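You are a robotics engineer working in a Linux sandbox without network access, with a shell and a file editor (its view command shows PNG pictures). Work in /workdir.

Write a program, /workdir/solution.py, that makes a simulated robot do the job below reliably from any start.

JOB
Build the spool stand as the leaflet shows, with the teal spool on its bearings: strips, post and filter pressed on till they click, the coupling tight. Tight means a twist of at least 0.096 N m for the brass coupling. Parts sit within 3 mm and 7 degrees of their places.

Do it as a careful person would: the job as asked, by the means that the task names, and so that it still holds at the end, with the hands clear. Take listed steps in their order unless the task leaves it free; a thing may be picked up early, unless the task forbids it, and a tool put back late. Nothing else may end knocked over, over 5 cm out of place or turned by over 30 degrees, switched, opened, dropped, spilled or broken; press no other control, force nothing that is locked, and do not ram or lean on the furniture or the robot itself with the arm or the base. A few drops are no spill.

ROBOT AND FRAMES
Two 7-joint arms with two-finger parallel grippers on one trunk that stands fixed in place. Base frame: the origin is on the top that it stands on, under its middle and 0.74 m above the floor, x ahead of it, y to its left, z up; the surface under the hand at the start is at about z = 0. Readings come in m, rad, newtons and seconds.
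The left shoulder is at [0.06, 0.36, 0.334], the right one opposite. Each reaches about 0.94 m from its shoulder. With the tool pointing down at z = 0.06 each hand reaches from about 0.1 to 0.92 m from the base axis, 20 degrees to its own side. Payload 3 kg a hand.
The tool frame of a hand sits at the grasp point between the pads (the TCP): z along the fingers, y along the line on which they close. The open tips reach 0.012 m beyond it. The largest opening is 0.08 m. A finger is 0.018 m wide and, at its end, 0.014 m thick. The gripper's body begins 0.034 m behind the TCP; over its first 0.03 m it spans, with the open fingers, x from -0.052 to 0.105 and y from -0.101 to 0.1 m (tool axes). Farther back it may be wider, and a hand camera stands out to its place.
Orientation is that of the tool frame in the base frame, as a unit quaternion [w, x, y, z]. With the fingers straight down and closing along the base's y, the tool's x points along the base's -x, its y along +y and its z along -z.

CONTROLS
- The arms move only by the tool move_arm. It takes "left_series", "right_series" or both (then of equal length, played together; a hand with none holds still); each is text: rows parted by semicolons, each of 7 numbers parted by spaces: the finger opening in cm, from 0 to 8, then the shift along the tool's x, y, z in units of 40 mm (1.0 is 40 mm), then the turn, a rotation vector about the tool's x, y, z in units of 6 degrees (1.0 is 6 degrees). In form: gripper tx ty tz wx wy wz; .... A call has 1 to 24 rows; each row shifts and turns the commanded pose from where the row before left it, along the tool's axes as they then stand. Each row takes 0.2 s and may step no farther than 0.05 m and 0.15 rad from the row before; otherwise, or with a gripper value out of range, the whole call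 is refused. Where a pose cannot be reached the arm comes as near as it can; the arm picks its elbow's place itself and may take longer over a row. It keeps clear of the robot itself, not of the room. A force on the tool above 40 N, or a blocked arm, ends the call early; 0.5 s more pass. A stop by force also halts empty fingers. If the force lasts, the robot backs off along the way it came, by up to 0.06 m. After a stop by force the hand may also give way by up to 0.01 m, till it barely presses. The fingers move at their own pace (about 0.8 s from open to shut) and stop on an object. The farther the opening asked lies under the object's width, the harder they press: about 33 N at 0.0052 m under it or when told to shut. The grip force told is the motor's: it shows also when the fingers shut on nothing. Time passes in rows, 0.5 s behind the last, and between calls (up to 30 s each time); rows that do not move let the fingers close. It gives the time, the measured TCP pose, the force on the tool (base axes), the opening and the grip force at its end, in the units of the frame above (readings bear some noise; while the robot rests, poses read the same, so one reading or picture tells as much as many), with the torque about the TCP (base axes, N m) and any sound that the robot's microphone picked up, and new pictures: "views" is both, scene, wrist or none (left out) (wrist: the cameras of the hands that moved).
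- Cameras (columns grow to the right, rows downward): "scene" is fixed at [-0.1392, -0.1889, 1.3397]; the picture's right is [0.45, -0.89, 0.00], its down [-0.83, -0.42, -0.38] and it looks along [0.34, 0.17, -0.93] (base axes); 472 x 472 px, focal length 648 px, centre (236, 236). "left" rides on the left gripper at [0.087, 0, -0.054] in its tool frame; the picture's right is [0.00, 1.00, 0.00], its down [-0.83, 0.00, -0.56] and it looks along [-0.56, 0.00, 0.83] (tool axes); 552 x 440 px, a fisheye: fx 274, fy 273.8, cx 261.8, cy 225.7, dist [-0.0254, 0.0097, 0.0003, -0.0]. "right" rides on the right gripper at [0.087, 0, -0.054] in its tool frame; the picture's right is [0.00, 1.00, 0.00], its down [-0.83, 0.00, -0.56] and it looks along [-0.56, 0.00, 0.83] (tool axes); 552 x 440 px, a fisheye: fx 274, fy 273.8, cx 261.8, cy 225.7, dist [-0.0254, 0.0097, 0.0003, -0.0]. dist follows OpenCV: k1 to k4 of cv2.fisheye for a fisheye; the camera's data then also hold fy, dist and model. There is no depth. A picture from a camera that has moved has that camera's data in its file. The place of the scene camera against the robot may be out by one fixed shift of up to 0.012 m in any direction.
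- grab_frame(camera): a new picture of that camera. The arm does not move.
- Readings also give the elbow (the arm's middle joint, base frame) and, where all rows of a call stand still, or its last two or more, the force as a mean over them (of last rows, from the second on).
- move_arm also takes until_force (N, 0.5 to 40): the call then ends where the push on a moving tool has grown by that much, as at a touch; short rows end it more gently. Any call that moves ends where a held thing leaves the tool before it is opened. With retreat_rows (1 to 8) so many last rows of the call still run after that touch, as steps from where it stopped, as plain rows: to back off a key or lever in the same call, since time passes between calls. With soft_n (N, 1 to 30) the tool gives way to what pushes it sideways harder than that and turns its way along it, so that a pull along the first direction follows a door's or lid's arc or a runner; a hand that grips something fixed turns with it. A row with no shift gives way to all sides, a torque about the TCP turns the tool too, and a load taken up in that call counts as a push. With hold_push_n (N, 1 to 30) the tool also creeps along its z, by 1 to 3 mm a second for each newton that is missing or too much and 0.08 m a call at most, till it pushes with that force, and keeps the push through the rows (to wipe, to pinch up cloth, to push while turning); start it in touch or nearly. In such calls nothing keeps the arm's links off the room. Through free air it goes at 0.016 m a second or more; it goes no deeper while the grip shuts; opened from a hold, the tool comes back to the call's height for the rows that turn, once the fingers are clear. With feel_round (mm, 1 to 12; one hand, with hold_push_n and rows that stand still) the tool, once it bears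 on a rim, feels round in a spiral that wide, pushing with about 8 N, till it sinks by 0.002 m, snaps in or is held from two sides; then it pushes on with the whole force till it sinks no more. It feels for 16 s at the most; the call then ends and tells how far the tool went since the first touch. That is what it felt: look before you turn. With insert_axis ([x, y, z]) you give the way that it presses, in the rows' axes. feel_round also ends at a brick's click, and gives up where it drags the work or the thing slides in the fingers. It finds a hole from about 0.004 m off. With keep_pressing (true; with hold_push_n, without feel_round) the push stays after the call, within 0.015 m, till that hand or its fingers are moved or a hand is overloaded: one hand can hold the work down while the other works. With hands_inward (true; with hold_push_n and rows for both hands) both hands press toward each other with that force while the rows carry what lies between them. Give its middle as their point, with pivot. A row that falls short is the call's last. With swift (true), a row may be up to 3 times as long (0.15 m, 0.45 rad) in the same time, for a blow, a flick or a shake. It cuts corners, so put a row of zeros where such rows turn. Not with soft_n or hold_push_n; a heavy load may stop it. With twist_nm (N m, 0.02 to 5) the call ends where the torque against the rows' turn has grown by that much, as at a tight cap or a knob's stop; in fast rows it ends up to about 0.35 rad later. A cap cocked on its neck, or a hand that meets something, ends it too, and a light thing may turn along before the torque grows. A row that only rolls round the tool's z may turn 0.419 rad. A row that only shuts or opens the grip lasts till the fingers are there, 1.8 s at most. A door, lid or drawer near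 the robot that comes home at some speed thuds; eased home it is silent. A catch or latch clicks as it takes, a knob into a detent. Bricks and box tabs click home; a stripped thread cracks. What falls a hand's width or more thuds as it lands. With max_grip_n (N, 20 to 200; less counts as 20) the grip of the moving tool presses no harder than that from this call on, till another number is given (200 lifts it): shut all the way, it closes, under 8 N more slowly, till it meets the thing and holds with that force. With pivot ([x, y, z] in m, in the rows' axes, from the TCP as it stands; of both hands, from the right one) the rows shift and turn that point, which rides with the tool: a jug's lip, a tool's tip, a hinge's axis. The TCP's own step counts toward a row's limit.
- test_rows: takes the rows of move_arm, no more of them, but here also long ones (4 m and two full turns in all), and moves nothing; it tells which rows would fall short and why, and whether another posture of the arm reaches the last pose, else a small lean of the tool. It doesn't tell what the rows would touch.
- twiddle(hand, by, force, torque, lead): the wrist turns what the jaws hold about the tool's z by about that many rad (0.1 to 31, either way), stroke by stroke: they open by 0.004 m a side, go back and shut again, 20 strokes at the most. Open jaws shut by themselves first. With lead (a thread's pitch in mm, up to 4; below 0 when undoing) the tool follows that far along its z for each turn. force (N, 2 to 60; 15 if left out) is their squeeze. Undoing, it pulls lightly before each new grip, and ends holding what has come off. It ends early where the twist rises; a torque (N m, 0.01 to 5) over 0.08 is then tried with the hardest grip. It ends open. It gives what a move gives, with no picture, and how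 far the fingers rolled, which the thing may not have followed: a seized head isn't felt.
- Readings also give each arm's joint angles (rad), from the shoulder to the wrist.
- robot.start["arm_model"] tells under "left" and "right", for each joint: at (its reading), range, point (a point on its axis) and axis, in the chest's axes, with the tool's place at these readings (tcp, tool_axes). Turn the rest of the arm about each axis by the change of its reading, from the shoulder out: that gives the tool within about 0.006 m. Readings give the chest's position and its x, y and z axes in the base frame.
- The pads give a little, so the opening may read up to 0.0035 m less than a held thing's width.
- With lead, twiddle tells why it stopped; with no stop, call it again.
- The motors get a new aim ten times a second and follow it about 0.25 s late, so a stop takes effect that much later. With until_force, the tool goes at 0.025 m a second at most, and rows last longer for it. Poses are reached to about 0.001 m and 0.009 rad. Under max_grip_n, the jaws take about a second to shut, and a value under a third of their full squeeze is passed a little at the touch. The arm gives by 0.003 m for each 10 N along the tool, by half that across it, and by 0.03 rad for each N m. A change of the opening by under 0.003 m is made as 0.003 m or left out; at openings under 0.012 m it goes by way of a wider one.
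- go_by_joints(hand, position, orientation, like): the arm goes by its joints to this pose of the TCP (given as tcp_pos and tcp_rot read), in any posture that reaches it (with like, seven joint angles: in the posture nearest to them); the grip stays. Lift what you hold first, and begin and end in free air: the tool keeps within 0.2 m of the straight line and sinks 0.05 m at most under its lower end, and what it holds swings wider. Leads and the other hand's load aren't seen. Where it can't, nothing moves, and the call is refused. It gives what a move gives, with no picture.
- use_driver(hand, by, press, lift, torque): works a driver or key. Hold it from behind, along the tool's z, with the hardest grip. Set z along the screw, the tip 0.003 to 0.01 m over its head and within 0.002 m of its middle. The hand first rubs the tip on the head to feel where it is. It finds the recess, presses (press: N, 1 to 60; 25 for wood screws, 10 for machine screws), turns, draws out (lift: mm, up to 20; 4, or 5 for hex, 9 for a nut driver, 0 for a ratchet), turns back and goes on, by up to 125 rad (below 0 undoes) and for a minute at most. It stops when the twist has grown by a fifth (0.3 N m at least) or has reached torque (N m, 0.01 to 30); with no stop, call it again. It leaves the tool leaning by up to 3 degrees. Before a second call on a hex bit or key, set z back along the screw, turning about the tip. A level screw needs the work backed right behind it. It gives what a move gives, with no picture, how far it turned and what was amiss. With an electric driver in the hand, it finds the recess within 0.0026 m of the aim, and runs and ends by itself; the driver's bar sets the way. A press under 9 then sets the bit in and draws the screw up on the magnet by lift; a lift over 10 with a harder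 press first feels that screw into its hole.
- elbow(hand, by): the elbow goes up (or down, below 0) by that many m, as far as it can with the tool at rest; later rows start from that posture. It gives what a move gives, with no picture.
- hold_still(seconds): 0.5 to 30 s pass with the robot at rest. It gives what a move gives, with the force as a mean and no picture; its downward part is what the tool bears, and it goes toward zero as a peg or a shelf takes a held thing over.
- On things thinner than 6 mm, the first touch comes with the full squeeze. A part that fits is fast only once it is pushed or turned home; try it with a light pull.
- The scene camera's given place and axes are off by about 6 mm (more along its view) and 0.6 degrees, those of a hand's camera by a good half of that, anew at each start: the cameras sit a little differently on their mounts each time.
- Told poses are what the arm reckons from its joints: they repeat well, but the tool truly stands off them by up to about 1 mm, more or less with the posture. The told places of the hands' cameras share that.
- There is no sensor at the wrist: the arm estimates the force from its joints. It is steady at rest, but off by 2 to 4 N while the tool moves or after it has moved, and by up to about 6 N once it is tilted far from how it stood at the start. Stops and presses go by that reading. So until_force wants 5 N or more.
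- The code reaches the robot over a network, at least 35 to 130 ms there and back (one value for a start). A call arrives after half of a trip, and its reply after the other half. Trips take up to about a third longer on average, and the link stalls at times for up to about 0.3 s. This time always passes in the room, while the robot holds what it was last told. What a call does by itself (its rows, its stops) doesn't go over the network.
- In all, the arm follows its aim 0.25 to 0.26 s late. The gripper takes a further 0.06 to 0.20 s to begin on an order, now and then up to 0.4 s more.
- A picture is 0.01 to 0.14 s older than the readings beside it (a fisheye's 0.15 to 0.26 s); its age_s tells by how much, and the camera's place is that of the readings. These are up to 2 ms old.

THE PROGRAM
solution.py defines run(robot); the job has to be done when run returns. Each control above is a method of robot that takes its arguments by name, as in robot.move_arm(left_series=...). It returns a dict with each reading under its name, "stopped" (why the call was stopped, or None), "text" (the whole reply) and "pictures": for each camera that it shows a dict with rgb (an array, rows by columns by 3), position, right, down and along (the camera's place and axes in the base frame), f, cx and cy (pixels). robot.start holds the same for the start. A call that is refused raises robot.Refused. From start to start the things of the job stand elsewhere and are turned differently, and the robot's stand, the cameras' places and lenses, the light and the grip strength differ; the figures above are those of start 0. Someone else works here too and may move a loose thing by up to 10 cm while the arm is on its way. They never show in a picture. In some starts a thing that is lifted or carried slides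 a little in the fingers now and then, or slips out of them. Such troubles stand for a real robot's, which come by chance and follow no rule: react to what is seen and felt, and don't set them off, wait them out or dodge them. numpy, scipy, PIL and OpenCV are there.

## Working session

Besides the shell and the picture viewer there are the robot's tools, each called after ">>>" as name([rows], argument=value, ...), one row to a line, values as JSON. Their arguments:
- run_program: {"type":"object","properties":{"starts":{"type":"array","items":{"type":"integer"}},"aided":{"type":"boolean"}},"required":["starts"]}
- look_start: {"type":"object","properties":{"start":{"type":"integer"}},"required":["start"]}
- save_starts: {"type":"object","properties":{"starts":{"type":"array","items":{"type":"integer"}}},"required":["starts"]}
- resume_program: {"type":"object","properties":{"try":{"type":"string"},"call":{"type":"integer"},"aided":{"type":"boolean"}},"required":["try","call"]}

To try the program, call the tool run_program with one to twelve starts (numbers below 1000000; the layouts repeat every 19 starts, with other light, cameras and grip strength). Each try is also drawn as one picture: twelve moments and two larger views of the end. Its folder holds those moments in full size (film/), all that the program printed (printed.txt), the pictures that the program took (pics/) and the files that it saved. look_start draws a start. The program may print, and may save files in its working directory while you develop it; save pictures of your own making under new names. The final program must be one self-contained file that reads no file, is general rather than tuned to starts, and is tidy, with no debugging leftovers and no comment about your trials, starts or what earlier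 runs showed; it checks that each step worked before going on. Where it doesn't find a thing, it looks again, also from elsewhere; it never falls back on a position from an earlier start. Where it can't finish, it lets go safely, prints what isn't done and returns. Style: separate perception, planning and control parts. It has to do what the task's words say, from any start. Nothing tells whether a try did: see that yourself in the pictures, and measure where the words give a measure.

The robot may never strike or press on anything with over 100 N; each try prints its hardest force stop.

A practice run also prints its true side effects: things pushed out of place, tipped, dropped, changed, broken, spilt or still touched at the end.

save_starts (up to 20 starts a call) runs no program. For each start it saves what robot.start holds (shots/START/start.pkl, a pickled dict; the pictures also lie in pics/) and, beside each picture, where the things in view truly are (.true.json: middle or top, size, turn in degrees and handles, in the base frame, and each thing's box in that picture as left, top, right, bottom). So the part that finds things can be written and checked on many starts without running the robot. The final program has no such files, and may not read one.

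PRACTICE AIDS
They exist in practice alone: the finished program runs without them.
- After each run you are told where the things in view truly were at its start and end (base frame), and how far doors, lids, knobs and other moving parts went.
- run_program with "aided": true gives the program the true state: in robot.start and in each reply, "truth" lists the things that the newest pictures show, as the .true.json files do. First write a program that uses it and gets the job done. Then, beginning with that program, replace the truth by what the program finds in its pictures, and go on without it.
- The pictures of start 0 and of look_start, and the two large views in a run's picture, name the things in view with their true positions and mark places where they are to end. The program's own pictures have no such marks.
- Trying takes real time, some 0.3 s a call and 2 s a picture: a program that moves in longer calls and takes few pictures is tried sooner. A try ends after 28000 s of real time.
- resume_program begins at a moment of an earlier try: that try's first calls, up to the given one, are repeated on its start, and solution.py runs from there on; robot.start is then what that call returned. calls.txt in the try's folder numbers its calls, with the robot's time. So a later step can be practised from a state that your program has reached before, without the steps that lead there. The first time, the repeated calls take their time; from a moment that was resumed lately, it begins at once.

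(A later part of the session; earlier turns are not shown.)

```bash
cd /workdir; cat dev/src/40_kin.py dev/src/45_grasps.py
```

```text
# ======================================================================================
# Planning: the arms' kinematics, clearances and paths
# ======================================================================================

# Modified Denavit-Hartenberg rows (a, d, alpha) from the shoulder out, and the tool's length.
LINKS = [(0, 0, 0), (0, 0, -np.pi / 2), (0, 0.316, np.pi / 2), (0.0825, 0, np.pi / 2),
         (-0.0825, 0.384, -np.pi / 2), (0, 0, np.pi / 2), (0.088, 0, np.pi / 2)]
TOOL_LENGTH = 0.207
JOINT_ZERO = np.array([0, 0, 0, 0, 0, np.pi, np.pi])

# Balls that cover the links: (link, x, y, z, radius).
LINK_BALLS = np.array([
    (0, 0, -0.07, 0, 0.06), (1, 0, 0, 0.07, 0.06), (1, 0, -0.09, 0.02, 0.06), (1, 0, -0.17, 0, 0.06),
    (2, 0, 0, -0.08, 0.06), (2, 0.04, 0.04, -0.02, 0.06), (2, 0.0825, 0.06, 0, 0.055),
    (3, 0, 0, 0.06, 0.055), (3, -0.05, 0.05, 0.03, 0.06), (3, -0.0825, 0.10, 0, 0.06),
    (4, 0, 0, -0.22, 0.06), (4, 0, 0.05, -0.17, 0.05), (4, 0, 0.08, -0.12, 0.04), (4, 0, 0.085, -0.06, 0.042),
    (4, 0, 0.08, 0, 0.055), (4, 0, 0.035, 0, 0.05), (5, 0, 0, 0, 0.05), (5, 0.045, 0, 0, 0.05),
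    (5, 0.088, 0.045, 0, 0.052), (5, 0.088, -0.01, 0, 0.05), (6, 0, 0, 0.075, 0.047),
    (6, 0.045, 0.02, 0.08, 0.028), (6, 0.045, -0.02, 0.08, 0.028)])
WRIST_BALLS = LINK_BALLS[:, 0] >= 5
ARM_MARGIN = 0.015      # the least room between an arm and a thing
ELBOW_ROOM = 0.025      # and between the two arms
LEVERS = np.array([0.6, 0.6, 0.5, 0.5, 0.25, 0.25, 0.12])       # about how far the hand goes for a radian of each joint


class Kinematics:
    """Forward and inverse kinematics of one arm."""

    def __init__(self, side, start):
        model = start["arm_model"][side]
        mirror = np.sign(model["axis"][0][2])
        self.signs = np.array([mirror, 1, mirror, -1, mirror, -1, mirror])
        self.shoulder = np.add(start["chest position"], model["point"][0])
        self.low, self.high = np.array(model["range"]).T

    @staticmethod
    def link(index, angles):
        a, d, alpha = LINKS[index]
        c, s, ca, sa = np.cos(angles), np.sin(angles), np.cos(alpha), np.sin(alpha)
        out = np.zeros((len(angles), 4, 4))
        out[:, 0, 0], out[:, 0, 1] = c, -s
        out[:, 1, 0], out[:, 1, 1], out[:, 2, 0], out[:, 2, 1] = s * ca, c * ca, s * sa, c * sa
        out[:, 1, 2], out[:, 2, 2], out[:, :, 3] = -sa, ca, (a, -d * sa, d * ca, 1)
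        return out

    def frames(self, joints):
        """For each posture, the frames of the seven links and of the tool."""
        angles = np.atleast_2d(joints) * self.signs + JOINT_ZERO
        frame, out = shift(*self.shoulder), []
        for index in range(7):
            frame = frame @ self.link(index, angles[:, index])
            out.append(frame)
        return np.stack(out + [frame @ shift(z=TOOL_LENGTH)], 1)

    def tool(self, joints):
        return self.frames(joints)[0, 7]

    @staticmethod
    def balls(frames):
        links = frames[:, LINK_BALLS[:, 0].astype(int)]
        return np.einsum("nbij,bj->nbi", links[..., :3, :3], LINK_BALLS[:, 1:4]) + links[..., :3, 3]

    def slack(self, joints):
        """How far the nearest joint is from its limit."""
        return np.minimum(joints - self.low, self.high - joints).min(-1)

    def strain(self, joints):
        """How awkward postures are: joints near their limits, the elbow low or stretched, the wrist twisted."""
        room = np.minimum(joints - self.low, self.high - joints)
        room[..., 3] += 0.15
        return ((np.maximum(0.45 - room, 0) ** 2).sum(-1) * 12 + 0.6 * joints[..., 2] ** 2 + 0.12 * joints[..., 4] ** 2
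                + 0.08 * joints[..., 0] ** 2 + 6 * np.maximum(1.0 - joints[..., 3], 0) ** 2)

    def postures(self, pose, slack=0.06):
        """Postures that reach the pose, over the last joint's range, the easiest first."""
        last = np.arange(self.low[6], self.high[6], 0.04) * self.signs[6] + np.pi
        wrist = pose @ shift(z=-TOOL_LENGTH) @ np.linalg.inv(self.link(6, last))
        back = np.einsum("ni,nij->nj", self.shoulder - wrist[:, :3, 3], wrist[:, :3, :3])
        upper, fore = complex(-LINKS[3][0], -LINKS[2][1]), complex(LINKS[4][0], LINKS[4][1])
        cosine = (abs(upper) ** 2 + abs(fore) ** 2 - (back ** 2).sum(1)) / (2 * abs(upper) * abs(fore))
        elbow = np.angle(upper) - np.angle(fore) + np.arccos(np.clip(cosine, -1, 1))
        span = upper * np.exp(-1j * elbow) - fore
        sine = back[:, 2] / (span.real + 1e-12)
        keep = (np.abs(cosine) < 1) & (np.abs(sine) < 1)
        last, wrist, back, elbow, span, sine = (v[keep] for v in (last, wrist, back, elbow, span, sine))
        found = []
        for roll in (np.arcsin(sine), np.pi - np.arcsin(sine)):
            bend = np.arctan2(span.imag, span.real * np.cos(roll)) - np.arctan2(back[:, 1], back[:, 0])
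            outer = self.link(3, elbow) @ self.link(4, roll) @ self.link(5, bend)
            r = wrist[:, :3, :3] @ outer[:, :3, :3].transpose(0, 2, 1)
            for s in (1, -1):
                found.append(np.stack([np.arctan2(s * r[:, 1, 2], s * r[:, 0, 2]),
                                       s * np.arccos(np.clip(r[:, 2, 2], -1, 1)),
                                       np.arctan2(s * r[:, 2, 1], -s * r[:, 2, 0]), elbow, roll, bend, last], 1))
        middle = (self.low + self.high) / 2
        joints = ((np.concatenate(found) - JOINT_ZERO) * self.signs - middle + np.pi) % (2 * np.pi) - np.pi + middle
        joints = joints[self.slack(joints) > slack]
        return joints[np.argsort(self.strain(joints))]

    def follow(self, joints, poses):
        """The postures with which the arm follows the poses by the least joint motion; None where it cannot."""
        out = []
        for pose in poses:
            for _ in range(6):
                frames = self.frames(joints)[0]
                error = np.r_[pose[:3, 3] - frames[7, :3, 3], rotvec(pose[:3, :3] @ frames[7, :3, :3].T)]
                if np.abs(error).max() < 3e-4:
                    break
                axes = frames[:7, :3, 2] * self.signs[:, None]
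                jacobian = np.vstack([np.cross(axes, frames[7, :3, 3] - frames[:7, :3, 3]).T, axes.T])
                joints = joints + jacobian.T @ np.linalg.solve(jacobian @ jacobian.T + 1e-4 * np.eye(6), error)
            else:
                return None
            if self.slack(joints) < 0.02:
                return None
            out.append(joints)
        return np.array(out)


class Clearance:
    """Tells how far one arm, with its hand and load, stays from the room, itself and the other arm."""

    def __init__(self, kinematics, opening, things, load=Boxes(), margin=3 * MM):
        """things: the boxes to avoid; load: boxes in the tool frame."""
        self.kinematics, self.things = kinematics, things
        self.hand = PALM.grown(margin) + finger_boxes(opening) + load
        self.foot = arm_foot(kinematics.shoulder)
        self.far_hand, self.far_balls, self.hands_meet = Boxes(), np.zeros((0, 4)), False

    def beside(self, other, joints, hands_meet=False):
        """The same, while the other arm stands in those postures."""
        both, frames = copy.copy(self), other.kinematics.frames(joints)
        both.far_hand = sum((other.hand.moved(tool) for tool in frames[:, 7]), Boxes())
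        both.far_balls = np.vstack([np.c_[balls, LINK_BALLS[:, 4]] for balls in other.kinematics.balls(frames)])
        both.hands_meet = hands_meet
        return both

    def hand_to_boxes(self, tools, things, far=0.08):
        boxes = tools[:, None] @ self.hand.poses
        n, h, t = np.nonzero(things.distances(boxes[..., :3, 3]) - np.linalg.norm(self.hand.halves, axis=1)[:, None] < far)
        gaps = np.full(len(tools), far)
        if len(n):
            np.minimum.at(gaps, n, box_gaps(boxes[n, h], self.hand.halves[h], things.poses[t], things.halves[t]))
        return gaps

    def hand_to_balls(self, tools, centres, radii):
        local = (centres - tools[:, None, :3, 3]) @ tools[:, :3, :3]
        return (self.hand.distances(local).min(-1) - radii).min(-1)

    def of_hand(self, tools):
        """Clearance of the hand at these tool poses, up to 4 cm."""
        return self.hand_to_boxes(tools, self.things + self.foot, 0.04)

    def of_arm(self, joints):
        """Clearance of the links in these postures; that of the arm from itself counts fourfold, as it is known well."""
        frames = self.kinematics.frames(joints)
        balls, radii = self.kinematics.balls(frames), LINK_BALLS[:, 4] + ARM_MARGIN
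        pairs = np.linalg.norm(balls[:, WRIST_BALLS, None] - balls[:, None, :4], axis=-1)
        return np.min([((self.things.near(balls, 0.15) + TABLE).distances(balls[:, 2:]).min(-1) - radii[2:]).min(-1),
                       (self.foot.distances(balls[:, 12:]).min(-1) - radii[12:]).min(-1),
                       4 * (self.hand_to_balls(frames[:, 7], balls[:, :12], LINK_BALLS[:12, 4]) - 5 * MM),
                       4 * (pairs - LINK_BALLS[WRIST_BALLS, 4, None] - LINK_BALLS[:4, 4]).min((1, 2))], 0)

    def from_other_arm(self, joints):
        """In these postures, the room that is left to the other arm and its hand beyond the least."""
        frames = self.kinematics.frames(joints)
        if not len(self.far_balls):
            return np.full(len(frames), np.inf)
        balls, tools, (centres, radii) = self.kinematics.balls(frames), frames[:, 7], (self.far_balls[:, :3], self.far_balls[:, 3])
        gaps = [(np.linalg.norm(balls[:, :, None] - centres, axis=-1) - LINK_BALLS[:, 4:] - radii).min((1, 2)) - ELBOW_ROOM,
                (self.far_hand.distances(balls).min(-1) - LINK_BALLS[:, 4]).min(-1) - ARM_MARGIN,
                self.hand_to_balls(tools, centres[None], radii) - ARM_MARGIN]
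        return np.min(gaps if self.hands_meet else gaps + [self.hand_to_boxes(tools, self.far_hand) - 0.01], 0)

    def of(self, joints):
        """For each posture, the clearance from the room and that from the other arm."""
        alone = np.minimum(self.of_arm(joints), self.of_hand(self.kinematics.frames(joints)[:, 7]))
        return np.c_[alone, self.from_other_arm(joints)]


def arm_foot(shoulder):
    """The fixed column under a shoulder."""
    foot = Boxes.spans((-155, 10, -97, 97, 0, 25), (-155, 72, -48, 48, 0, 140), (-130, 48, -72, 72, 0, 140),
                       (-58, 58, -58, 58, 140, 280))
    return foot.moved(shift(shoulder[0], shoulder[1]))


def waiting_postures(kinematics, rng):
    """Easy postures with the hand in the air on the arm's own side."""
    postures = []
    for _ in range(400):
        place = rng.uniform((0.25, -0.25, 0.18), (0.55, 0.2, 0.45)) * (1, np.sign(kinematics.shoulder[1]), 1)
        tool = shift(*place + (0, kinematics.shoulder[1], 0)) @ turn(z=rng.uniform(-2, 2)) @ DOWN @ turn(y=rng.uniform(0, 0.5))
        postures += list(kinematics.postures(tool, 0.3)[:1])
    return np.array(postures)


class Line:
    """The postures with which an arm runs straight through some tool poses, and how awkward they are."""

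    def __init__(self, clearance, postures, cost):
        self.clearance, self.postures, self.cost = clearance, postures, cost
        self.first, self.last = postures[0], postures[-1]


def plan_lines(clearance, poses, near=None, tries=5, variety=0.15):
    """Lines through the poses whose postures differ by that much, the easiest first."""
    def links_gaps(postures):
        return np.minimum(clearance.of_arm(postures), clearance.from_other_arm(postures))

    kinematics = clearance.kinematics
    ends = kinematics.postures(poses[-1])
    if not len(ends) or clearance.of_hand(np.array(poses)).min() < 0 or not len(kinematics.postures(poses[0])):
        return
    way = [poses[0]] + [p for a, b in zip(poses, poses[1:]) for p in between(a, b, 0.015, 0.12)]
    if clearance.of_hand(np.array(way)).min() < 0:
        return
    ends = ends[::1 + len(ends) // 60]
    gaps = links_gaps(ends)
    costs = kinematics.strain(ends) + 40 * np.maximum(0.02 - gaps, 0)
    if near is not None:
        costs = costs + 0.25 * np.linalg.norm(ends - near, axis=1)
    tried = []
    for index in np.argsort(costs):
        if len(tried) < tries and gaps[index] > 0 and all(np.abs(ends[index] - q).max() > variety for q in tried):
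            tried.append(ends[index])
            back = kinematics.follow(ends[index], way[::-1])
            if back is not None and links_gaps(back).min() > 0 and kinematics.slack(back).min() > 0.05:
                yield Line(clearance, back[::-1], costs[index] + 0.3 * kinematics.strain(back[-1]))


def plan_line(clearance, poses, near=None, tries=5):
    return next(plan_lines(clearance, poses, near, tries), None)


def plan_together(lines, helping):
    """Of lines for one arm and lines for the other, the easiest two that leave each other room: (cost, line, line) or None."""
    def samples(line):
        return line.postures[np.linspace(0, len(line.postures) - 1, 4).astype(int)]

    if not lines or not helping:
        return None
    own, other = (np.array([Kinematics.balls(line.clearance.kinematics.frames(line.last))[0] for line in group])
                  for group in (lines, helping))
    gaps = np.linalg.norm(own[:, None, :, None] - other[None, :, None], axis=-1) - LINK_BALLS[:, 4:] - LINK_BALLS[:, 4]
    gaps = gaps.min((2, 3)) - ELBOW_ROOM
    costs = np.add.outer([line.cost for line in lines], [line.cost for line in helping]) + 40 * np.maximum(0.03 - gaps, 0)
    for a, b in zip(*np.unravel_index(np.argsort(costs, None), costs.shape)):
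        far = [helping[b].first, helping[b].last]
        if gaps[a, b] > 0 and lines[a].clearance.beside(helping[b].clearance, far).from_other_arm(samples(lines[a])).min() > 0:
            return costs[a, b], lines[a], helping[b]
    return None


def plan_run(clearance, posture, way):
    """The posture at the end of the free part of a straight run from this posture; way is a shift in the base frame."""
    kinematics = clearance.kinematics
    start = kinematics.tool(posture)
    least = np.minimum(clearance.of(posture) - 1 * MM, 0.01)
    for tool in between(start, shift(*way) @ start, 0.02, 1):
        onward = kinematics.follow(posture, [tool])
        if onward is None or kinematics.slack(onward[0]) < 0.1 or (clearance.of(onward) < least).any():
            break
        posture = onward[0]
    return posture


def plan_path(clearance, start, goal, rng, attempts=600, wanted=0.025):
    """Postures between which straight joint moves lead from start to goal; None if none are found.

    Two trees grow from the ends till they meet. Near an end that is in close quarters, less room is asked for.
    """
    kinematics = clearance.kinematics
    ends = np.array([start, goal])
    end_gaps = np.minimum(clearance.of(ends), wanted) - 2 * MM

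    def stride(a, b):
        """The farthest posture on the way from a to b up to which that is free."""
        way = np.linspace(a, b, 2 + int(np.abs(b - a) @ LEVERS / 0.025))
        for first in range(1, len(way), 8):
            steps = way[first:first + 8]
            needed = np.minimum((end_gaps + 0.04 * (np.abs(steps[:, None] - ends) @ LEVERS)[..., None]).min(1), wanted)
            blocked = (clearance.of(steps) < needed).any(1)
            if blocked.any():
                return way[first + np.argmax(blocked) - 1]
        return b

    def grow(branches, aim):
        nearest = min(branches, key=lambda branch: np.abs(branch[-1] - aim) @ LEVERS)
        reached = stride(nearest[-1], aim)
        branches += [nearest + [reached]] * bool((reached != nearest[-1]).any())
        return nearest + [reached]

    def shortened(path):
        out = path[:1]
        while len(path) > 1:
            path = path[next(i for i in range(len(path) - 1, 0, -1) if i == 1 or stride(path[0], path[i]) is path[i]):]
            out.append(path[0])
        return out

    if stride(start, goal) is goal:
        return [goal]
    trees, paths = ([[start]], [[goal]]), []
    for attempt in range(attempts):
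        aim = start + rng.random() * (goal - start) + (rng.normal(size=7) - (0, 0.4, 0, 0.2, 0, 0, 0)) * rng.uniform(0.15, 0.4 + attempt / 500)
        aim = np.clip(aim, kinematics.low + 0.12, kinematics.high - 0.12)
        tool = kinematics.tool(aim)
        if tool[2, 2] > 0 or tool[0, 3] < 0.1 or not 0.1 < tool[2, 3] < 0.6:
            continue
        one = grow(trees[attempt % 2], aim)
        two = grow(trees[1 - attempt % 2], one[-1])
        if two[-1] is one[-1]:
            paths.append(shortened((one + two[-2::-1])[::-1 if attempt % 2 else 1]))
        if len(paths) == 4:
            break
    return min(paths, key=lambda path: np.linalg.norm(np.diff(path, axis=0) * LEVERS, axis=1).sum() + 0.1 * len(path))[1:] if paths else None


# ======================================================================================
# Planning: grasps and seats
# ======================================================================================

X, Y, Z = np.eye(3)


class Grasp:
    """Where the tool is in a part's own frame, how wide the part is there, and how far the fingers open for it."""

    def __init__(self, tip, approach, camera, width, tilt=0.0, spare=8.0):
        """tip: the deepest point of the finger tips, in mm. A tilt above zero, in degrees, raises the camera."""
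        raised = 9 * MM * abs(np.sin(tilt * DEG))
        square = from_axes(np.cross(approach, camera), approach, np.multiply(tip, MM))
        self.pose = square @ shift(z=-raised) @ turn(y=tilt * DEG) @ shift(z=-TIP)
        self.width, self.opening, self.tilt, self.camera = width * MM, min(width + spare, 80) * MM, tilt, camera

    def hand(self, opening):
        return (PALM + WRIST + finger_boxes(opening)).moved(self.pose)


def either_way(tip, approach, camera, width, skew=0, tilts=(0, 20, -20, -28, 45)):
    """The grasp with the camera on either side, at several tilts, and turned about the approach by up to skew degrees."""
    grasps = []
    for s, tilt, angle in itertools.product((1, -1), tilts, np.arange(-skew, skew + 1, 12) * DEG):
        across = (width + 20 * abs(np.sin(angle))) / np.cos(angle)
        grasps.append(Grasp(tip, approach, apply(turn(*approach * angle), s * camera), width, tilt, across - width + 8))
    return grasps


def spins(count):
    return [turn(z=2 * np.pi * k / count) for k in range(count)]


class Handling:
    """The grasps of a kind of part, and the turns that leave it the same.

    A hold is one with which it can be fitted, and a pick one from which the other hand can take it with a hold.
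    A spare grasp only serves to lift it to another place, and a slide to move it there on the table.
    """

    def __init__(self, symmetries, holds, picks=(), spares=(), slides=()):
        self.symmetries, self.holds = symmetries, holds
        self.picks, self.spares, self.slides = list(picks), list(spares), list(slides)


def room_between(pick, hold, tool=None, slack=0.0):
    """The room between the bodies of two hands on one part; none if their fingers meet. tool: where the pick truly is."""
    giver = pick.hand(pick.opening).moved(np.eye(4) if tool is None else tool @ inverse(pick.pose))
    gaps = giver.gaps(hold.hand(hold.opening))
    room = min(gaps[:-4].min(), gaps[:, :-4].min())
    return room if gaps.min() + slack > 1.5 * MM and room + slack > 6 * MM else 0


STROKE = np.pi / 3      # by how much the coupling is turned at a time
STRIP_PITCH = 6.5       # by how many degrees a strip is held up at one end while its other end goes on

HANDLING = {
    "base": Handling([UPRIGHT], [], slides=[Grasp((0, 88, 2), -Z, s * Y, 65, tilt, 14) for s in (1, -1) for tilt in (0, 12, -12)]),
    "frame": Handling([UPRIGHT], [Grasp((0, 1, 4), -Y, s * X, 8, tilt, 7) for s in (1, -1) for tilt in (0, 15, -15)],
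                      [Grasp((0, -9.5, 9.5), -Z, -Y, 28, tilt) for tilt in (-10, -20, -30)],
                      either_way((0, -9.5, 9.5), -Z, Y, 28, 24) + either_way((0, -10.75, 1.2), -Z, X, 48.5)),
    "bearing": Handling(spins(12), [Grasp((0, -10, -4.8), -Y, -Z, 22, tilt, 6) for tilt in (-20, -30)],
                        [Grasp((0, 0, -2.7), -Z, s * X, 22, tilt, 6) for s in (1, -1) for tilt in (0, -12, -24)],
                        either_way((0, 0, -2.7), -Z, X, 22, tilts=(20, 35))),
    "strip": Handling(spins(2), [Grasp((end * 42, 6.5, 4.5), -Y, s * end * X, 9, -s * (lean + STRIP_PITCH), 7)
                                 for end in (1, -1) for s in (1, -1) for lean in (0, 12, 24)],
                      [Grasp((s * x, 0, 1.2), -Z, s * X, 28, tilt) for s in (1, -1) for x in (0, 30) for tilt in (0, -15, -28)],
                      [grasp for x in (0, 30) for grasp in either_way((x, 0, 1.2), -Z, X, 28, tilts=(0, 20, 35))],
                      [Grasp((0, 0, 9), -Z, Y, 0, tilt, 50) for tilt in (0, -15, 15)]),
    "post": Handling(spins(2), [Grasp((0, 0, 52), -Z, s * X, 20, tilt) for s in (1, -1) for tilt in (0, 15)],
                     [Grasp((0, -7, 24), -Y, -Z, 26, tilt) for tilt in (0, -15, -28)],
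                     [grasp for z in (20, 48) for grasp in either_way((0, -7, z), -Y, Z, 26, 36)]),
    "coupling": Handling(spins(6), [Grasp((0, 0, 6.5), -Z, X, 18)],
                         [Grasp((0, -7, -4), -Y, -Z, 20.8, tilt) for tilt in (-10, -20)],
                         either_way((0, -7, 7), -Y, Z, 20.8, 24) + either_way((0, -7, 11.5), -Y, X, 23, 12)),
    "filter": Handling(spins(12), [Grasp((0, 0, 12), -Z, X, 22)],
                       [Grasp((0, -8, 0), -Y, -Z, 22, tilt) for tilt in (-10, -20)],
                       either_way((0, -8, 11), -Y, Z, 22, 24) + either_way((0, -8, 14), -Y, X, 28, 12)),
    "spool": Handling([UPRIGHT], [Grasp((0, 46, 0), -Y, s * X, 56, tilt, 16) for s in (1, -1) for tilt in (0, 20)]),
}


def strip_end(hold):
    """The end of the strip at which a hold is."""
    return np.sign(hold.pose[0, 3])


def pinches(end):
    """Grasps, in a frame's axes, that take frame and strip together over the pin at that end."""
    grasps = []
    for s, lean in itertools.product((1, -1), (20, 30, 42, 52)):
        grasps.append(Grasp((0, 0, 0), -Y, s * end * X, 27, -s * lean, 14))
        grasps[-1].pose = shift(end * 43 * MM, 2 * MM, 15 * MM) @ pose_of(grasps[-1].pose[:3, :3]) @ shift(z=-3 * MM)
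    return grasps


def over_strip(hold, height, out):
    """The tool, in a frame's axes, over the end of the strip that was held; height of its tips and place across in mm."""
    end = strip_end(hold)
    tilt = np.sign(hold.tilt) * max(abs(hold.tilt), 12)
    return Grasp((end * 38, height, out), -Y, hold.camera, 27, tilt).pose


class Seat:
    """Where a part belongs on its carrier, and the way there: offsets in the carrier's axes, in mm, the farthest first."""

    def __init__(self, step, carrier, pose, *way):
        self.step, self.name, self.carrier, self.pose, self.way = step, step[0], carrier, pose, np.array(way) * MM

    def at(self, offset=(0, 0, 0)):
        """The part's pose in the base frame when it stands off its place by that much."""
        return self.carrier.pose() @ shift(*offset) @ self.pose


# The leaflet's steps: the kind of part, and where there are several, the side of the base and the end of the frame.
STEPS = ([("frame", side) for side in (1, -1)] + [("bearing", side, end) for side in (1, -1) for end in (1, -1)]
         + [("strip", side) for side in (1, -1)] + [("post",), ("coupling",), ("filter",), ("spool",)])


def seat_of(cell, step):
    """The seat of a step whose carrier is in place."""
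    name, side, end = (*step, 0, 0)[:3]
    if name == "frame":
        attitude = turn(z=np.pi * (side < 0)) @ from_axes(Z, X, ((SLOT_X - PLATE / 2) * MM, 0, (BASE_TOP + SHOULDER) * MM))
        return Seat(step, cell.base, shift(y=SLOT_Y * MM) @ attitude, (0, 0, 70), (0, 0, 0))
    if name == "bearing":
        pose = shift(end * PIN_X * MM, 0, 13 * MM) @ turn(y=np.pi)
        return Seat(step, cell.fitted["frame", side], pose, (0, 50, 19), (0, 0, 19), (0, 0, 0))
    if name == "strip":
        return Seat(step, cell.fitted["frame", side], shift(z=RIB_TOP * MM), (0, 55, 14), (0, 0, 12), (0, 0, 6))
    if name == "post":
        return Seat(step, cell.base, shift(0, SOCKET_Y * MM, 3.5 * MM), (0, 0, 65), (0, 0, 0))
    if name == "coupling":
        return Seat(step, cell.fitted["post",], shift(z=POST_TOP * MM), (0, 0, 50), (0, 0, 0))
    if name == "filter":
        return Seat(step, cell.fitted["coupling",], shift(z=16 * MM), (0, 0, 45), (0, 0, 0))
    return Seat(step, cell.base, shift(0, SLOT_Y * MM, 116.4 * MM) @ from_axes(Z, X), (0, 0, 55), (0, 0, 0))


def pitched(hold):
    """The turn of a strip about its far hole that lifts the end which is held."""
    end = strip_end(hold)
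    return shift(-end * PIN_X * MM) @ turn(z=end * STRIP_PITCH * DEG) @ shift(end * PIN_X * MM)
```

```bash
cd /workdir; cat dev/src/50_plans.py dev/src/30_cell.py
```

```text
# ======================================================================================
# Planning: picking up, handing over and fitting
# ======================================================================================

PICK_HEIGHT = 0.065
HANDOVER_RUN = 0.055
PINCH_RUN = 0.045
PINCH_OPENING = 0.041


class Pick:
    """A way to come down on a part: the grasp is meant for the part turned by the symmetry."""

    def __init__(self, side, grasp, symmetry, line):
        self.side, self.grasp, self.symmetry, self.line, self.cost = side, grasp, symmetry, line, line.cost


class Fitting:
    """A way to bring a part to its seat, turned by the spin; where the other hand helps, with its line and its (frame, pinch)."""

    def __init__(self, cost, side, hold, spin, line, helping=None, pinch=None):
        self.cost, self.side, self.hold, self.spin, self.line = cost, side, hold, spin, line
        self.helping, self.pinch = helping, pinch


def cheapest(plans):
    return min((plan for plan in plans if plan), key=lambda plan: plan.cost, default=None)


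def plan_pick(cell, kinematics, side, part, grasp, pose=None):
    """The easiest way to come down on the part, where it is or at that pose, with this grasp; or None."""
    clearance = Clearance(kinematics[side], grasp.opening, cell.obstacles([part]))
    plans = []
    for symmetry in HANDLING[part.name].symmetries:
        tool = (part.pose() if pose is None else pose) @ symmetry @ grasp.pose
        line = (tool @ turn(y=-grasp.tilt * DEG))[2, 2] < -0.95 and plan_line(clearance, [shift(z=PICK_HEIGHT) @ tool, tool])
        plans.append(line and Pick(side, grasp, symmetry, line))
    return cheapest(plans)


def helping_lines(cell, kinematics, side, places):
    """The lines on which this hand can come to pinch frames at these ends, each with its frame and its grasp."""
    lines = {}
    for frame, end in places:
        for pinch in pinches(end):
            tool = frame.pose() @ pinch.pose
            clearance = Clearance(kinematics[side], pinch.opening, cell.obstacles(cell.rails()))
            for line in plan_lines(clearance, [tool @ shift(z=-PINCH_RUN), tool], tries=4, variety=0.4):
                lines[line] = frame, pinch
    return lines


def fitting_ways(seat, hold, in_part):
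    """The tool poses with which a part can be fitted, for each symmetry that leaves the hand above it."""
    if seat.name == "strip":
        held = [seat.at(offset) @ pitched(hold) @ in_part for offset in seat.way]
        yield pitched(hold), held + [seat.carrier.pose() @ over_strip(hold, height, 16) for height in (27, -3)]
        return
    for symmetry in HANDLING[seat.name].symmetries:
        tools = [seat.at(offset) @ symmetry @ in_part for offset in seat.way]
        if (seat.at() @ symmetry @ hold.pose)[2, 2] < -0.75:
            yield symmetry, tools + [tools[-1] @ turn(z=STROKE)] * (seat.name == "coupling")


def plan_fittings(cell, kinematics, seat, side, holds, part=None):
    """For each of the holds, the easiest way for this hand to fit a part. If the part is given, it is already in the hand."""
    fittings, helpers = [], {}
    for hold in holds:
        ways = fitting_ways(seat, hold, inverse(part.place.pose) if part else hold.pose)
        if seat.name == "strip":
            clearance = Clearance(kinematics[side], PINCH_OPENING, cell.obstacles(cell.rails()))
            places = ((seat.carrier, -strip_end(hold)),)
        else:
            clearance = Clearance(kinematics[side], hold.opening, cell.obstacles([cell.fitted.get(seat.step)]))
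            places = tuple((cell.fitted["frame", s], -s) for s in (1, -1) if seat.name == "coupling")
        if not places:
            lines = [(symmetry, plan_line(clearance, tools), 2 * (1 + tools[0][2, 2])) for symmetry, tools in ways]
            fittings.append(cheapest(line and Fitting(line.cost + slant, side, hold, symmetry, line) for symmetry, line, slant in lines))
            continue
        lines = {line: symmetry for symmetry, tools in ways for line in plan_lines(clearance, tools, tries=4, variety=0.4)}
        if lines and places not in helpers:
            helpers[places] = helping_lines(cell, kinematics, OTHER[side], places)
        both = lines and plan_together(list(lines), list(helpers[places]))
        if both:
            cost, line, helping = both
            fittings.append(Fitting(cost, side, hold, lines[line], line, helping, helpers[places][helping]))
    return sorted((fitting for fitting in fittings if fitting), key=lambda fitting: fitting.cost)


def tightness(room):
    return 40 * max(0.025 - room, 0)


def plan_transfers(cell, kinematics, part, fittings, pose=None):
    """The ways to pick the part up for one of the fittings, as (cost, pick, fitting), the best first."""
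    picks, plans = {}, []
    for fitting in fittings:
        ways = [(fitting.side, fitting.hold, 0.025)]
        ways += [(OTHER[fitting.side], grasp, room_between(grasp, fitting.hold)) for grasp in HANDLING[part.name].picks]
        for side, grasp, room in ways:
            if room and (side, grasp) not in picks:
                picks[side, grasp] = plan_pick(cell, kinematics, side, part, grasp, pose)
            if room and picks[side, grasp]:
                plans.append((picks[side, grasp].cost + fitting.cost + tightness(room), picks[side, grasp], fitting))
    return sorted(plans, key=lambda plan: plan[0])


def plan_handover(clearances, giver, in_part, hold, rng, wanted=12):
    """A pose in the air at which one hand can take the part from the other; in_part is the giver's tool in the part's frame.

    Gives (the part's pose, the giver's posture, the taker's posture before it closes in), or None.
    """
    taker, near = OTHER[giver], np.array([0.36, 0, 0.24])
    found = []
    for attempt in range(4000):
        place = near + rng.normal(size=3) * (0.05, 0.07, 0.03) * (1 + attempt / 1500)
        part = pose_of(Rotation.random(rng=rng).as_matrix(), place)
        tools = {giver: part @ in_part, taker: part @ hold.pose}
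        if max(tool[2, 2] for tool in tools.values()) > -0.25 or tools["left"][1, 2] > tools["right"][1, 2]:
            continue
        if not all(len(clearances[side].kinematics.postures(tool, 0.3)) for side, tool in tools.items()):
            continue
        away = {side: tool @ shift(z=-HANDOVER_RUN) for side, tool in tools.items()}
        giving = plan_line(clearances[giver], [away[giver], tools[giver]], tries=2)
        taking = giving and plan_line(clearances[taker].beside(clearances[giver], giving.last, True), [away[taker], tools[taker]], tries=2)
        if taking:
            found.append((giving.cost + taking.cost + 3 * np.linalg.norm(place - near), part, giving.last, taking.first))
        if len(found) >= wanted:
            break
    return min(found, key=lambda plan: plan[0])[1:] if found else None


def viewpoints(target, distances, slants):
    """Tool poses whose camera has the target well in sight, from these distances and angles off the vertical."""
    for yaw, distance, slant, low in itertools.product(np.arange(18) * 20 * DEG, distances, slants, (-15, 0, 15)):
        tilt = 34 + low - slant
        tool = turn(z=yaw) @ DOWN @ turn(y=tilt * DEG)
        if -28 <= tilt <= 40:
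            yield shift(*target - apply(tool @ LENS @ turn(x=-low * DEG), (0, 0, distance))) @ tool


def plan_looks(clearance, tools, penalty, near):
    """Postures for those of the tool poses that can be reached, the easiest and least penalised first."""
    tools = np.array(list(tools))
    options = []
    for tool in tools[clearance.of_hand(tools) > 10 * MM]:
        postures = clearance.kinematics.postures(tool, 0.15)[:40:4]
        if len(postures):
            costs = penalty(tool) + clearance.kinematics.strain(postures) + 0.3 * np.linalg.norm(postures - near, axis=1)
            options.append((costs.min(), postures[np.argsort(costs)]))
    for _, postures in sorted(options, key=lambda option: option[0]):
        yield from postures[(clearance.of(postures) > (0.01, 0.025)).all(1)][:1]


# ======================================================================================
# Planning: moving things on the table
# ======================================================================================

WORKPLACE = np.array([0.32, 0.08])      # where both arms work best
AT_EASE = 2.5                           # the cost up to which a fitting is easy
AWKWARD = 6.0                           # the cost from which a part is better laid elsewhere first


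def free_places(cell, part, attitude, keep_off=Boxes(), middle=WORKPLACE):
    """Poses in which the part would lie in this attitude on a free piece of table, those near the middle first."""
    things, rest = cell.obstacles([part], Boxes()) + keep_off, part.kind.resting(attitude)
    spots = np.array(list(itertools.product(np.arange(0.2, 0.52, 0.03), np.arange(-0.18, cell.left_edge - 0.1, 0.03))))
    for spot in spots[np.argsort(np.linalg.norm(spots - middle, axis=1))]:
        for spin in spins(8):
            pose = shift(*spot) @ spin @ rest
            if part.shape.boxes.moved(pose).gaps(things).min() > 0.025:
                yield pose


def plan_put_down(cell, kinematics, side, part, grasp, pose):
    tool = pose @ grasp.pose
    return plan_line(Clearance(kinematics[side], grasp.opening, cell.obstacles([part])), [shift(z=PICK_HEIGHT) @ tool, tool])


def swept(shape, start, goal):
    return sum((shape.boxes.moved(pose) for pose in between(start, goal, 0.015, 0.12)), Boxes())


def plan_slide(kinematics, things, part, goal):
    """The easiest pick whose line goes on to slide the part over the table to the goal; or None."""
    handling, plans = HANDLING[part.name], []
    for side, grasp, symmetry in itertools.product(SIDES, handling.slides, handling.symmetries):
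        start, end = part.pose() @ symmetry @ grasp.pose, goal @ symmetry @ grasp.pose
        line = plan_line(Clearance(kinematics[side], grasp.opening, things), [shift(z=PICK_HEIGHT) @ start, start, end])
        plans.append(line and Pick(side, grasp, symmetry, line))
    return cheapest(plans)


def plan_shifting(cell, kinematics, part, cost_at, keep_off=Boxes(), wanted=5):
    """A way to bring the part elsewhere, to a pose whose cost_at is low: (cost, pick, pose), or None."""
    handling, start = HANDLING[part.name], part.pose()
    picks = [plan_pick(cell, kinematics, side, part, grasp) for side in SIDES for grasp in handling.picks + handling.spares]
    picks = sorted((pick for pick in picks if pick), key=lambda pick: pick.cost)[:8]
    things, plans = cell.obstacles([part], Boxes()), []

    def lift_to(pose):
        for pick in picks:
            line = plan_put_down(cell, kinematics, pick.side, part, pick.grasp, pose @ pick.symmetry)
            if line:
                return pick.cost + line.cost, pick
        return None

    def slide_to(pose):
        pick = plan_slide(kinematics, things + TABLE, part, pose)
        return pick and (pick.cost + 10 * apart(start, pose)[0], pick)

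    for pose in itertools.islice(free_places(cell, part, pose_of(start[:3, :3]), keep_off, WORKPLACE if picks else start[:2, 3]), 400):
        if picks or handling.slides and apart(start, pose)[1] < 1.6 and swept(part.shape, start, pose).gaps(things).min() > 3 * MM:
            cost = cost_at(pose)
            way = np.isfinite(cost) and (lift_to if picks else slide_to)(pose)
            plans += [(cost + way[0], way[1], pose)] if way else []
        if len(plans) >= wanted:
            break
    return min(plans, key=lambda plan: plan[0], default=None)


def plan_drag(cell, kinematics, wanted=8):
    """If the base is badly placed for the work, where to drag it: (pick, pose, the parts in the way), or None."""
    def unease(pose):
        costs = rehearse(cell, kinematics, pose, ("bearing", "strip", "post", "coupling", "filter", "spool"))
        return sum(max(min(*cost, 50) - AT_EASE, 0) + 0.2 * min(*cost, 50) for cost in costs)

    base, start = cell.base, cell.base.pose()
    loose = [part for part in cell.lying() if part.name not in ("spool", "bearing")]
    fixed = cell.obstacles([base] + loose, Boxes())
    options = []
    for x, y, yaw in itertools.product(np.arange(0.26, 0.39, 0.02), np.arange(-0.04, 0.2, 0.02), np.arange(-90, 91, 15) * DEG):
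        goal = shift(x, y) @ turn(z=yaw + yaw_of(start))
        effort = 3 * apart(start, goal)[0] + 0.3 * abs(yaw)
        options.append((effort + 8 * np.linalg.norm((x, y) - WORKPLACE), effort, goal))
    best, plan, tried = unease(start), None, []
    for allowed in (0, 1, 2, 3):
        for _, effort, goal in sorted(options, key=lambda option: option[0]):
            if best < AT_EASE + 1.5 * allowed or len(tried) >= wanted * (allowed + 1):
                break
            if any(np.dot(apart(goal, other), (1, 0.07)) < 0.03 for other in tried):
                continue
            way = swept(BASE, start, goal)
            in_the_way = [part for part in loose if way.gaps(part.boxes()).min() < 5 * MM]
            if len(in_the_way) != allowed or way.gaps(fixed).min() < 3 * MM or BASE.boxes.moved(goal).gaps(fixed).min() < 0.015:
                continue
            pick = plan_slide(kinematics, cell.obstacles([base] + in_the_way), base, goal)
            if pick:
                tried.append(goal)
                cost = unease(goal) + effort + 0.2 * pick.cost + 1.5 * allowed
                if cost < best:
                    best, plan = cost, (pick, goal, in_the_way)
    return plan


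def rehearse(cell, kinematics, base_pose, names):
    """For the steps with these kinds of parts, what the easiest fitting would cost with the base at that pose."""
    model = cell.bare(base_pose)
    for step in STEPS:
        seat = seat_of(model, step)
        if seat.name in names:
            fittings = [cheapest(plan_fittings(model, kinematics, seat, side, HANDLING[seat.name].holds)) for side in SIDES]
            yield [fitting.cost if fitting else np.inf for fitting in fittings]
        model.parts.append(Part(KINDS[seat.name], UPRIGHT))
        model.seat(model.parts[-1], seat)


# ======================================================================================
# What is known of the room and the things in it
# ======================================================================================

TABLE = Boxes.spans((-400, 1200, -1500, 1500, -100, 0))
CAMERA_POLE = Boxes.spans((-60, 48, -48, 48, 0, 70), (-150, 55, -45, 45, 70, 130), (-250, 20, -120, 45, 130, 1300))


CHOCK = Boxes.spans((-54, 54, -84, -61, -38, 38))       # in the spool's axes
HOLDER = Boxes.spans((-22, 22, -22, 22, -14.5, -4))     # what stays of the holder under a bearing, in its axes

# How far seated parts may be off their places.
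PLAY = {"frame": (0.2, 0.2, 0.1, 0.2, 1.5, 0.2), "post": (0.2, 0.3), "coupling": (0.2, 0.2, 0.6, 0.3, 0.3, 8)}


class Part(Body):
    """A body of the kit; while a hand holds it, with its grasp, and with the pick and the pose that it was taken from."""

    def __init__(self, kind, pose):
        super().__init__(kind.shape, pose, LYING)
        self.kind, self.name, self.grasp, self.origin = kind, kind.name, None, None

    def hand_to(self, carrier, pose, *spread):
        self.carrier, self.place = carrier, Guess(pose, spread)

    def boxes(self):
        return self.shape.boxes.moved(self.pose())


class Cell:
    """The fixed obstacles and the parts."""

    def __init__(self, hands):
        """Till the survey has told more, only the air between and above the hands counts as free."""
        self.left_edge = max(hands["left"][1, 3] + 0.125, 0.49)
        self.far_edge = max(hand[0, 3] for hand in hands.values()) + 0.07
        self.fixtures = Boxes.spans((100, 1200, -1500, 1500, 0, 190))
        self.stands = Boxes()   # the chock and the holder
        self.parts = []
        self.fitted = {}        # the part of each step that is on its seat
        self.done = set()       # the steps whose part is also fast, as far as it has to be
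        self.hints = []         # places near which lost parts may be

    @property
    def base(self):
        return self.of_kind("base")[0]

    def bare(self, base_pose):
        """A cell like this one with only the spool in it, and the base at that pose."""
        twin = copy.copy(self)
        twin.parts, twin.fitted = [Part(KINDS["base"], base_pose)] + self.of_kind("spool"), {}
        return twin

    def enter(self, kind, pose):
        part = Part(kind, pose)
        self.parts.append(part)
        if kind.name == "spool" or kind.name == "bearing" and pose[2, 3] > 0.01:
            self.stands = self.stands + (CHOCK if kind.name == "spool" else HOLDER).moved(pose)
        return part

    def seat(self, part, seat, spin=UPRIGHT):
        part.hand_to(seat.carrier, seat.pose @ spin, *PLAY.get(part.name, (0, 0)))
        self.fitted[seat.step] = part

    def lose(self, part, near):
        """Forgets a part that is not where it was thought to be, and all that sat on it."""
        for other in [other for other in self.parts if other.carrier is part]:
            self.lose(other, near)
        self.parts.remove(part)
        self.fitted = {step: other for step, other in self.fitted.items() if other is not part}
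        self.done &= set(self.fitted)
        self.hints.append(np.array([near[0], near[1], 0]))

    def missing(self):
        return [kind for kind in KINDS.values() if len(self.of_kind(kind.name)) < kind.count]

    def of_kind(self, name):
        return [part for part in self.parts if part.name == name]

    def held_by(self, side):
        return next((part for part in self.parts if part.carrier == side), None)

    def carried(self):
        return self.held_by("left") or self.held_by("right")

    def lying(self, *names):
        """The parts on the table: all but the base, or those with these names."""
        return [part for part in self.parts if part.carrier is None and (part.name in names if names else part.name != "base")]

    def standing(self):
        return [part for part in self.parts if part.carrier not in SIDES]

    def rails(self):
        """The frames in the base with what sits on them."""
        return [part for part in self.fitted.values() if part.name in ("frame", "bearing", "strip")]

    def room(self):
        walls = Boxes.spans((-400, 1200, self.left_edge / MM + 5, 2000, 0, 1500), (self.far_edge / MM + 5, 2000, -1500, 1500, 0, 1500))
        return CAMERA_POLE + walls + self.fixtures + self.stands

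    def obstacles(self, without=(), table=TABLE):
        return sum((part.boxes() for part in self.standing() if part not in without), table + self.room())

    def is_open_table(self, body):
        """Whether a body lies on the table, clear of the fixtures and of the other parts."""
        middle = body.middle()
        others = [part for part in self.standing() if part.name != "base" or middle[2] < BASE_TOP * MM]
        boxes = sum((part.boxes() for part in others), self.fixtures + CAMERA_POLE)
        return -0.1 < middle[0] < self.far_edge and middle[1] < self.left_edge and boxes.distances(middle[None]).min() > 3 * MM


def furnish(cell, views, far_views):
    """Enters the walls, the leaflet, the base and the spool into the cell."""
    left_edge, far_edge = find_table_edges(views + far_views)
    bases, spools = (find(KINDS[name], views) for name in ("base", "spool"))
    if None in (left_edge, far_edge) or not bases or bases[0][0] < 0.6 or not spools or spools[0][0] < 0.5:
        raise Trouble("the table's edges, the base or the spool are not in sight")
    base, spool = bases[0][1], spools[0][1]
    score, leaflet = find_leaflet(views, far_edge, base.middle()[1])
    if score < 0.4:
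        raise Trouble("the leaflet is not in sight")
    # To the right of the spool lie the things of another job, with a leaflet of their own.
    corner = apply(leaflet.pose(), (0.21, 0, 0))
    other_leaflet = Boxes.spans((0, 900, 0, 324, -200, 2)).moved(shift(*corner) @ turn(z=-np.pi / 2) @ turn(x=LEAFLET_SLOPE))
    other_things = Boxes.spans((250, 600, -1200, spool.middle()[1] / MM - 75, 0, 45))
    cell.left_edge, cell.far_edge = left_edge, far_edge
    cell.fixtures = LEAFLET.boxes.moved(leaflet.pose()) + other_leaflet + other_things
    cell.enter(KINDS["base"], base.pose())
    cell.enter(KINDS["spool"], label_first(views, spool))


def label_first(views, spool):
    """The spool's pose with its axis towards its label."""
    return spool.pose() @ turn(y=np.pi * (label_side(views, spool) < 0))


def find_loose(cell, kind, views, rests=None):
    """Enters the missing parts of this kind that the views show on the open table."""
    for score, body in find(kind, views, cell.standing(), rests):
        if score > 0.3 and kind in cell.missing() and cell.is_open_table(body):
            cell.enter(kind, label_first(views, body) if kind.name == "spool" else body.pose())


def revise(cell, views):
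    """Brings the cell up to date by the views: the base's place, the parts that are gone, and those that turn up."""
    views, base = [view.steadied(0.7, 0.1) for view in views], cell.base.doubt(*LYING)
    edges = track(views, [base], cell.parts, {base: NUDGED})
    if in_sight(edges, base, 100) and agreement(edges, base) < 0.5:
        for score, body in find(KINDS["base"], views)[:1]:
            base.place = body.place if score > 0.5 else base.place
    for part in [part for part in cell.standing() if part is not base]:
        near = [view for view in views if np.linalg.norm(view.camera[:3, 3] - part.middle()) < 0.36]
        edges = fit(near, [part.doubt(*LYING) if part.carrier is None else part], cell.parts, (5, 3, 2))
        if part in cell.parts and in_sight(edges, part, 24) and agreement(edges, part) < (0.4 if part.carrier is None else 0.2):
            cell.lose(part, part.middle())
    for kind in cell.missing():
        find_loose(cell, kind, views, kind.rests)
```

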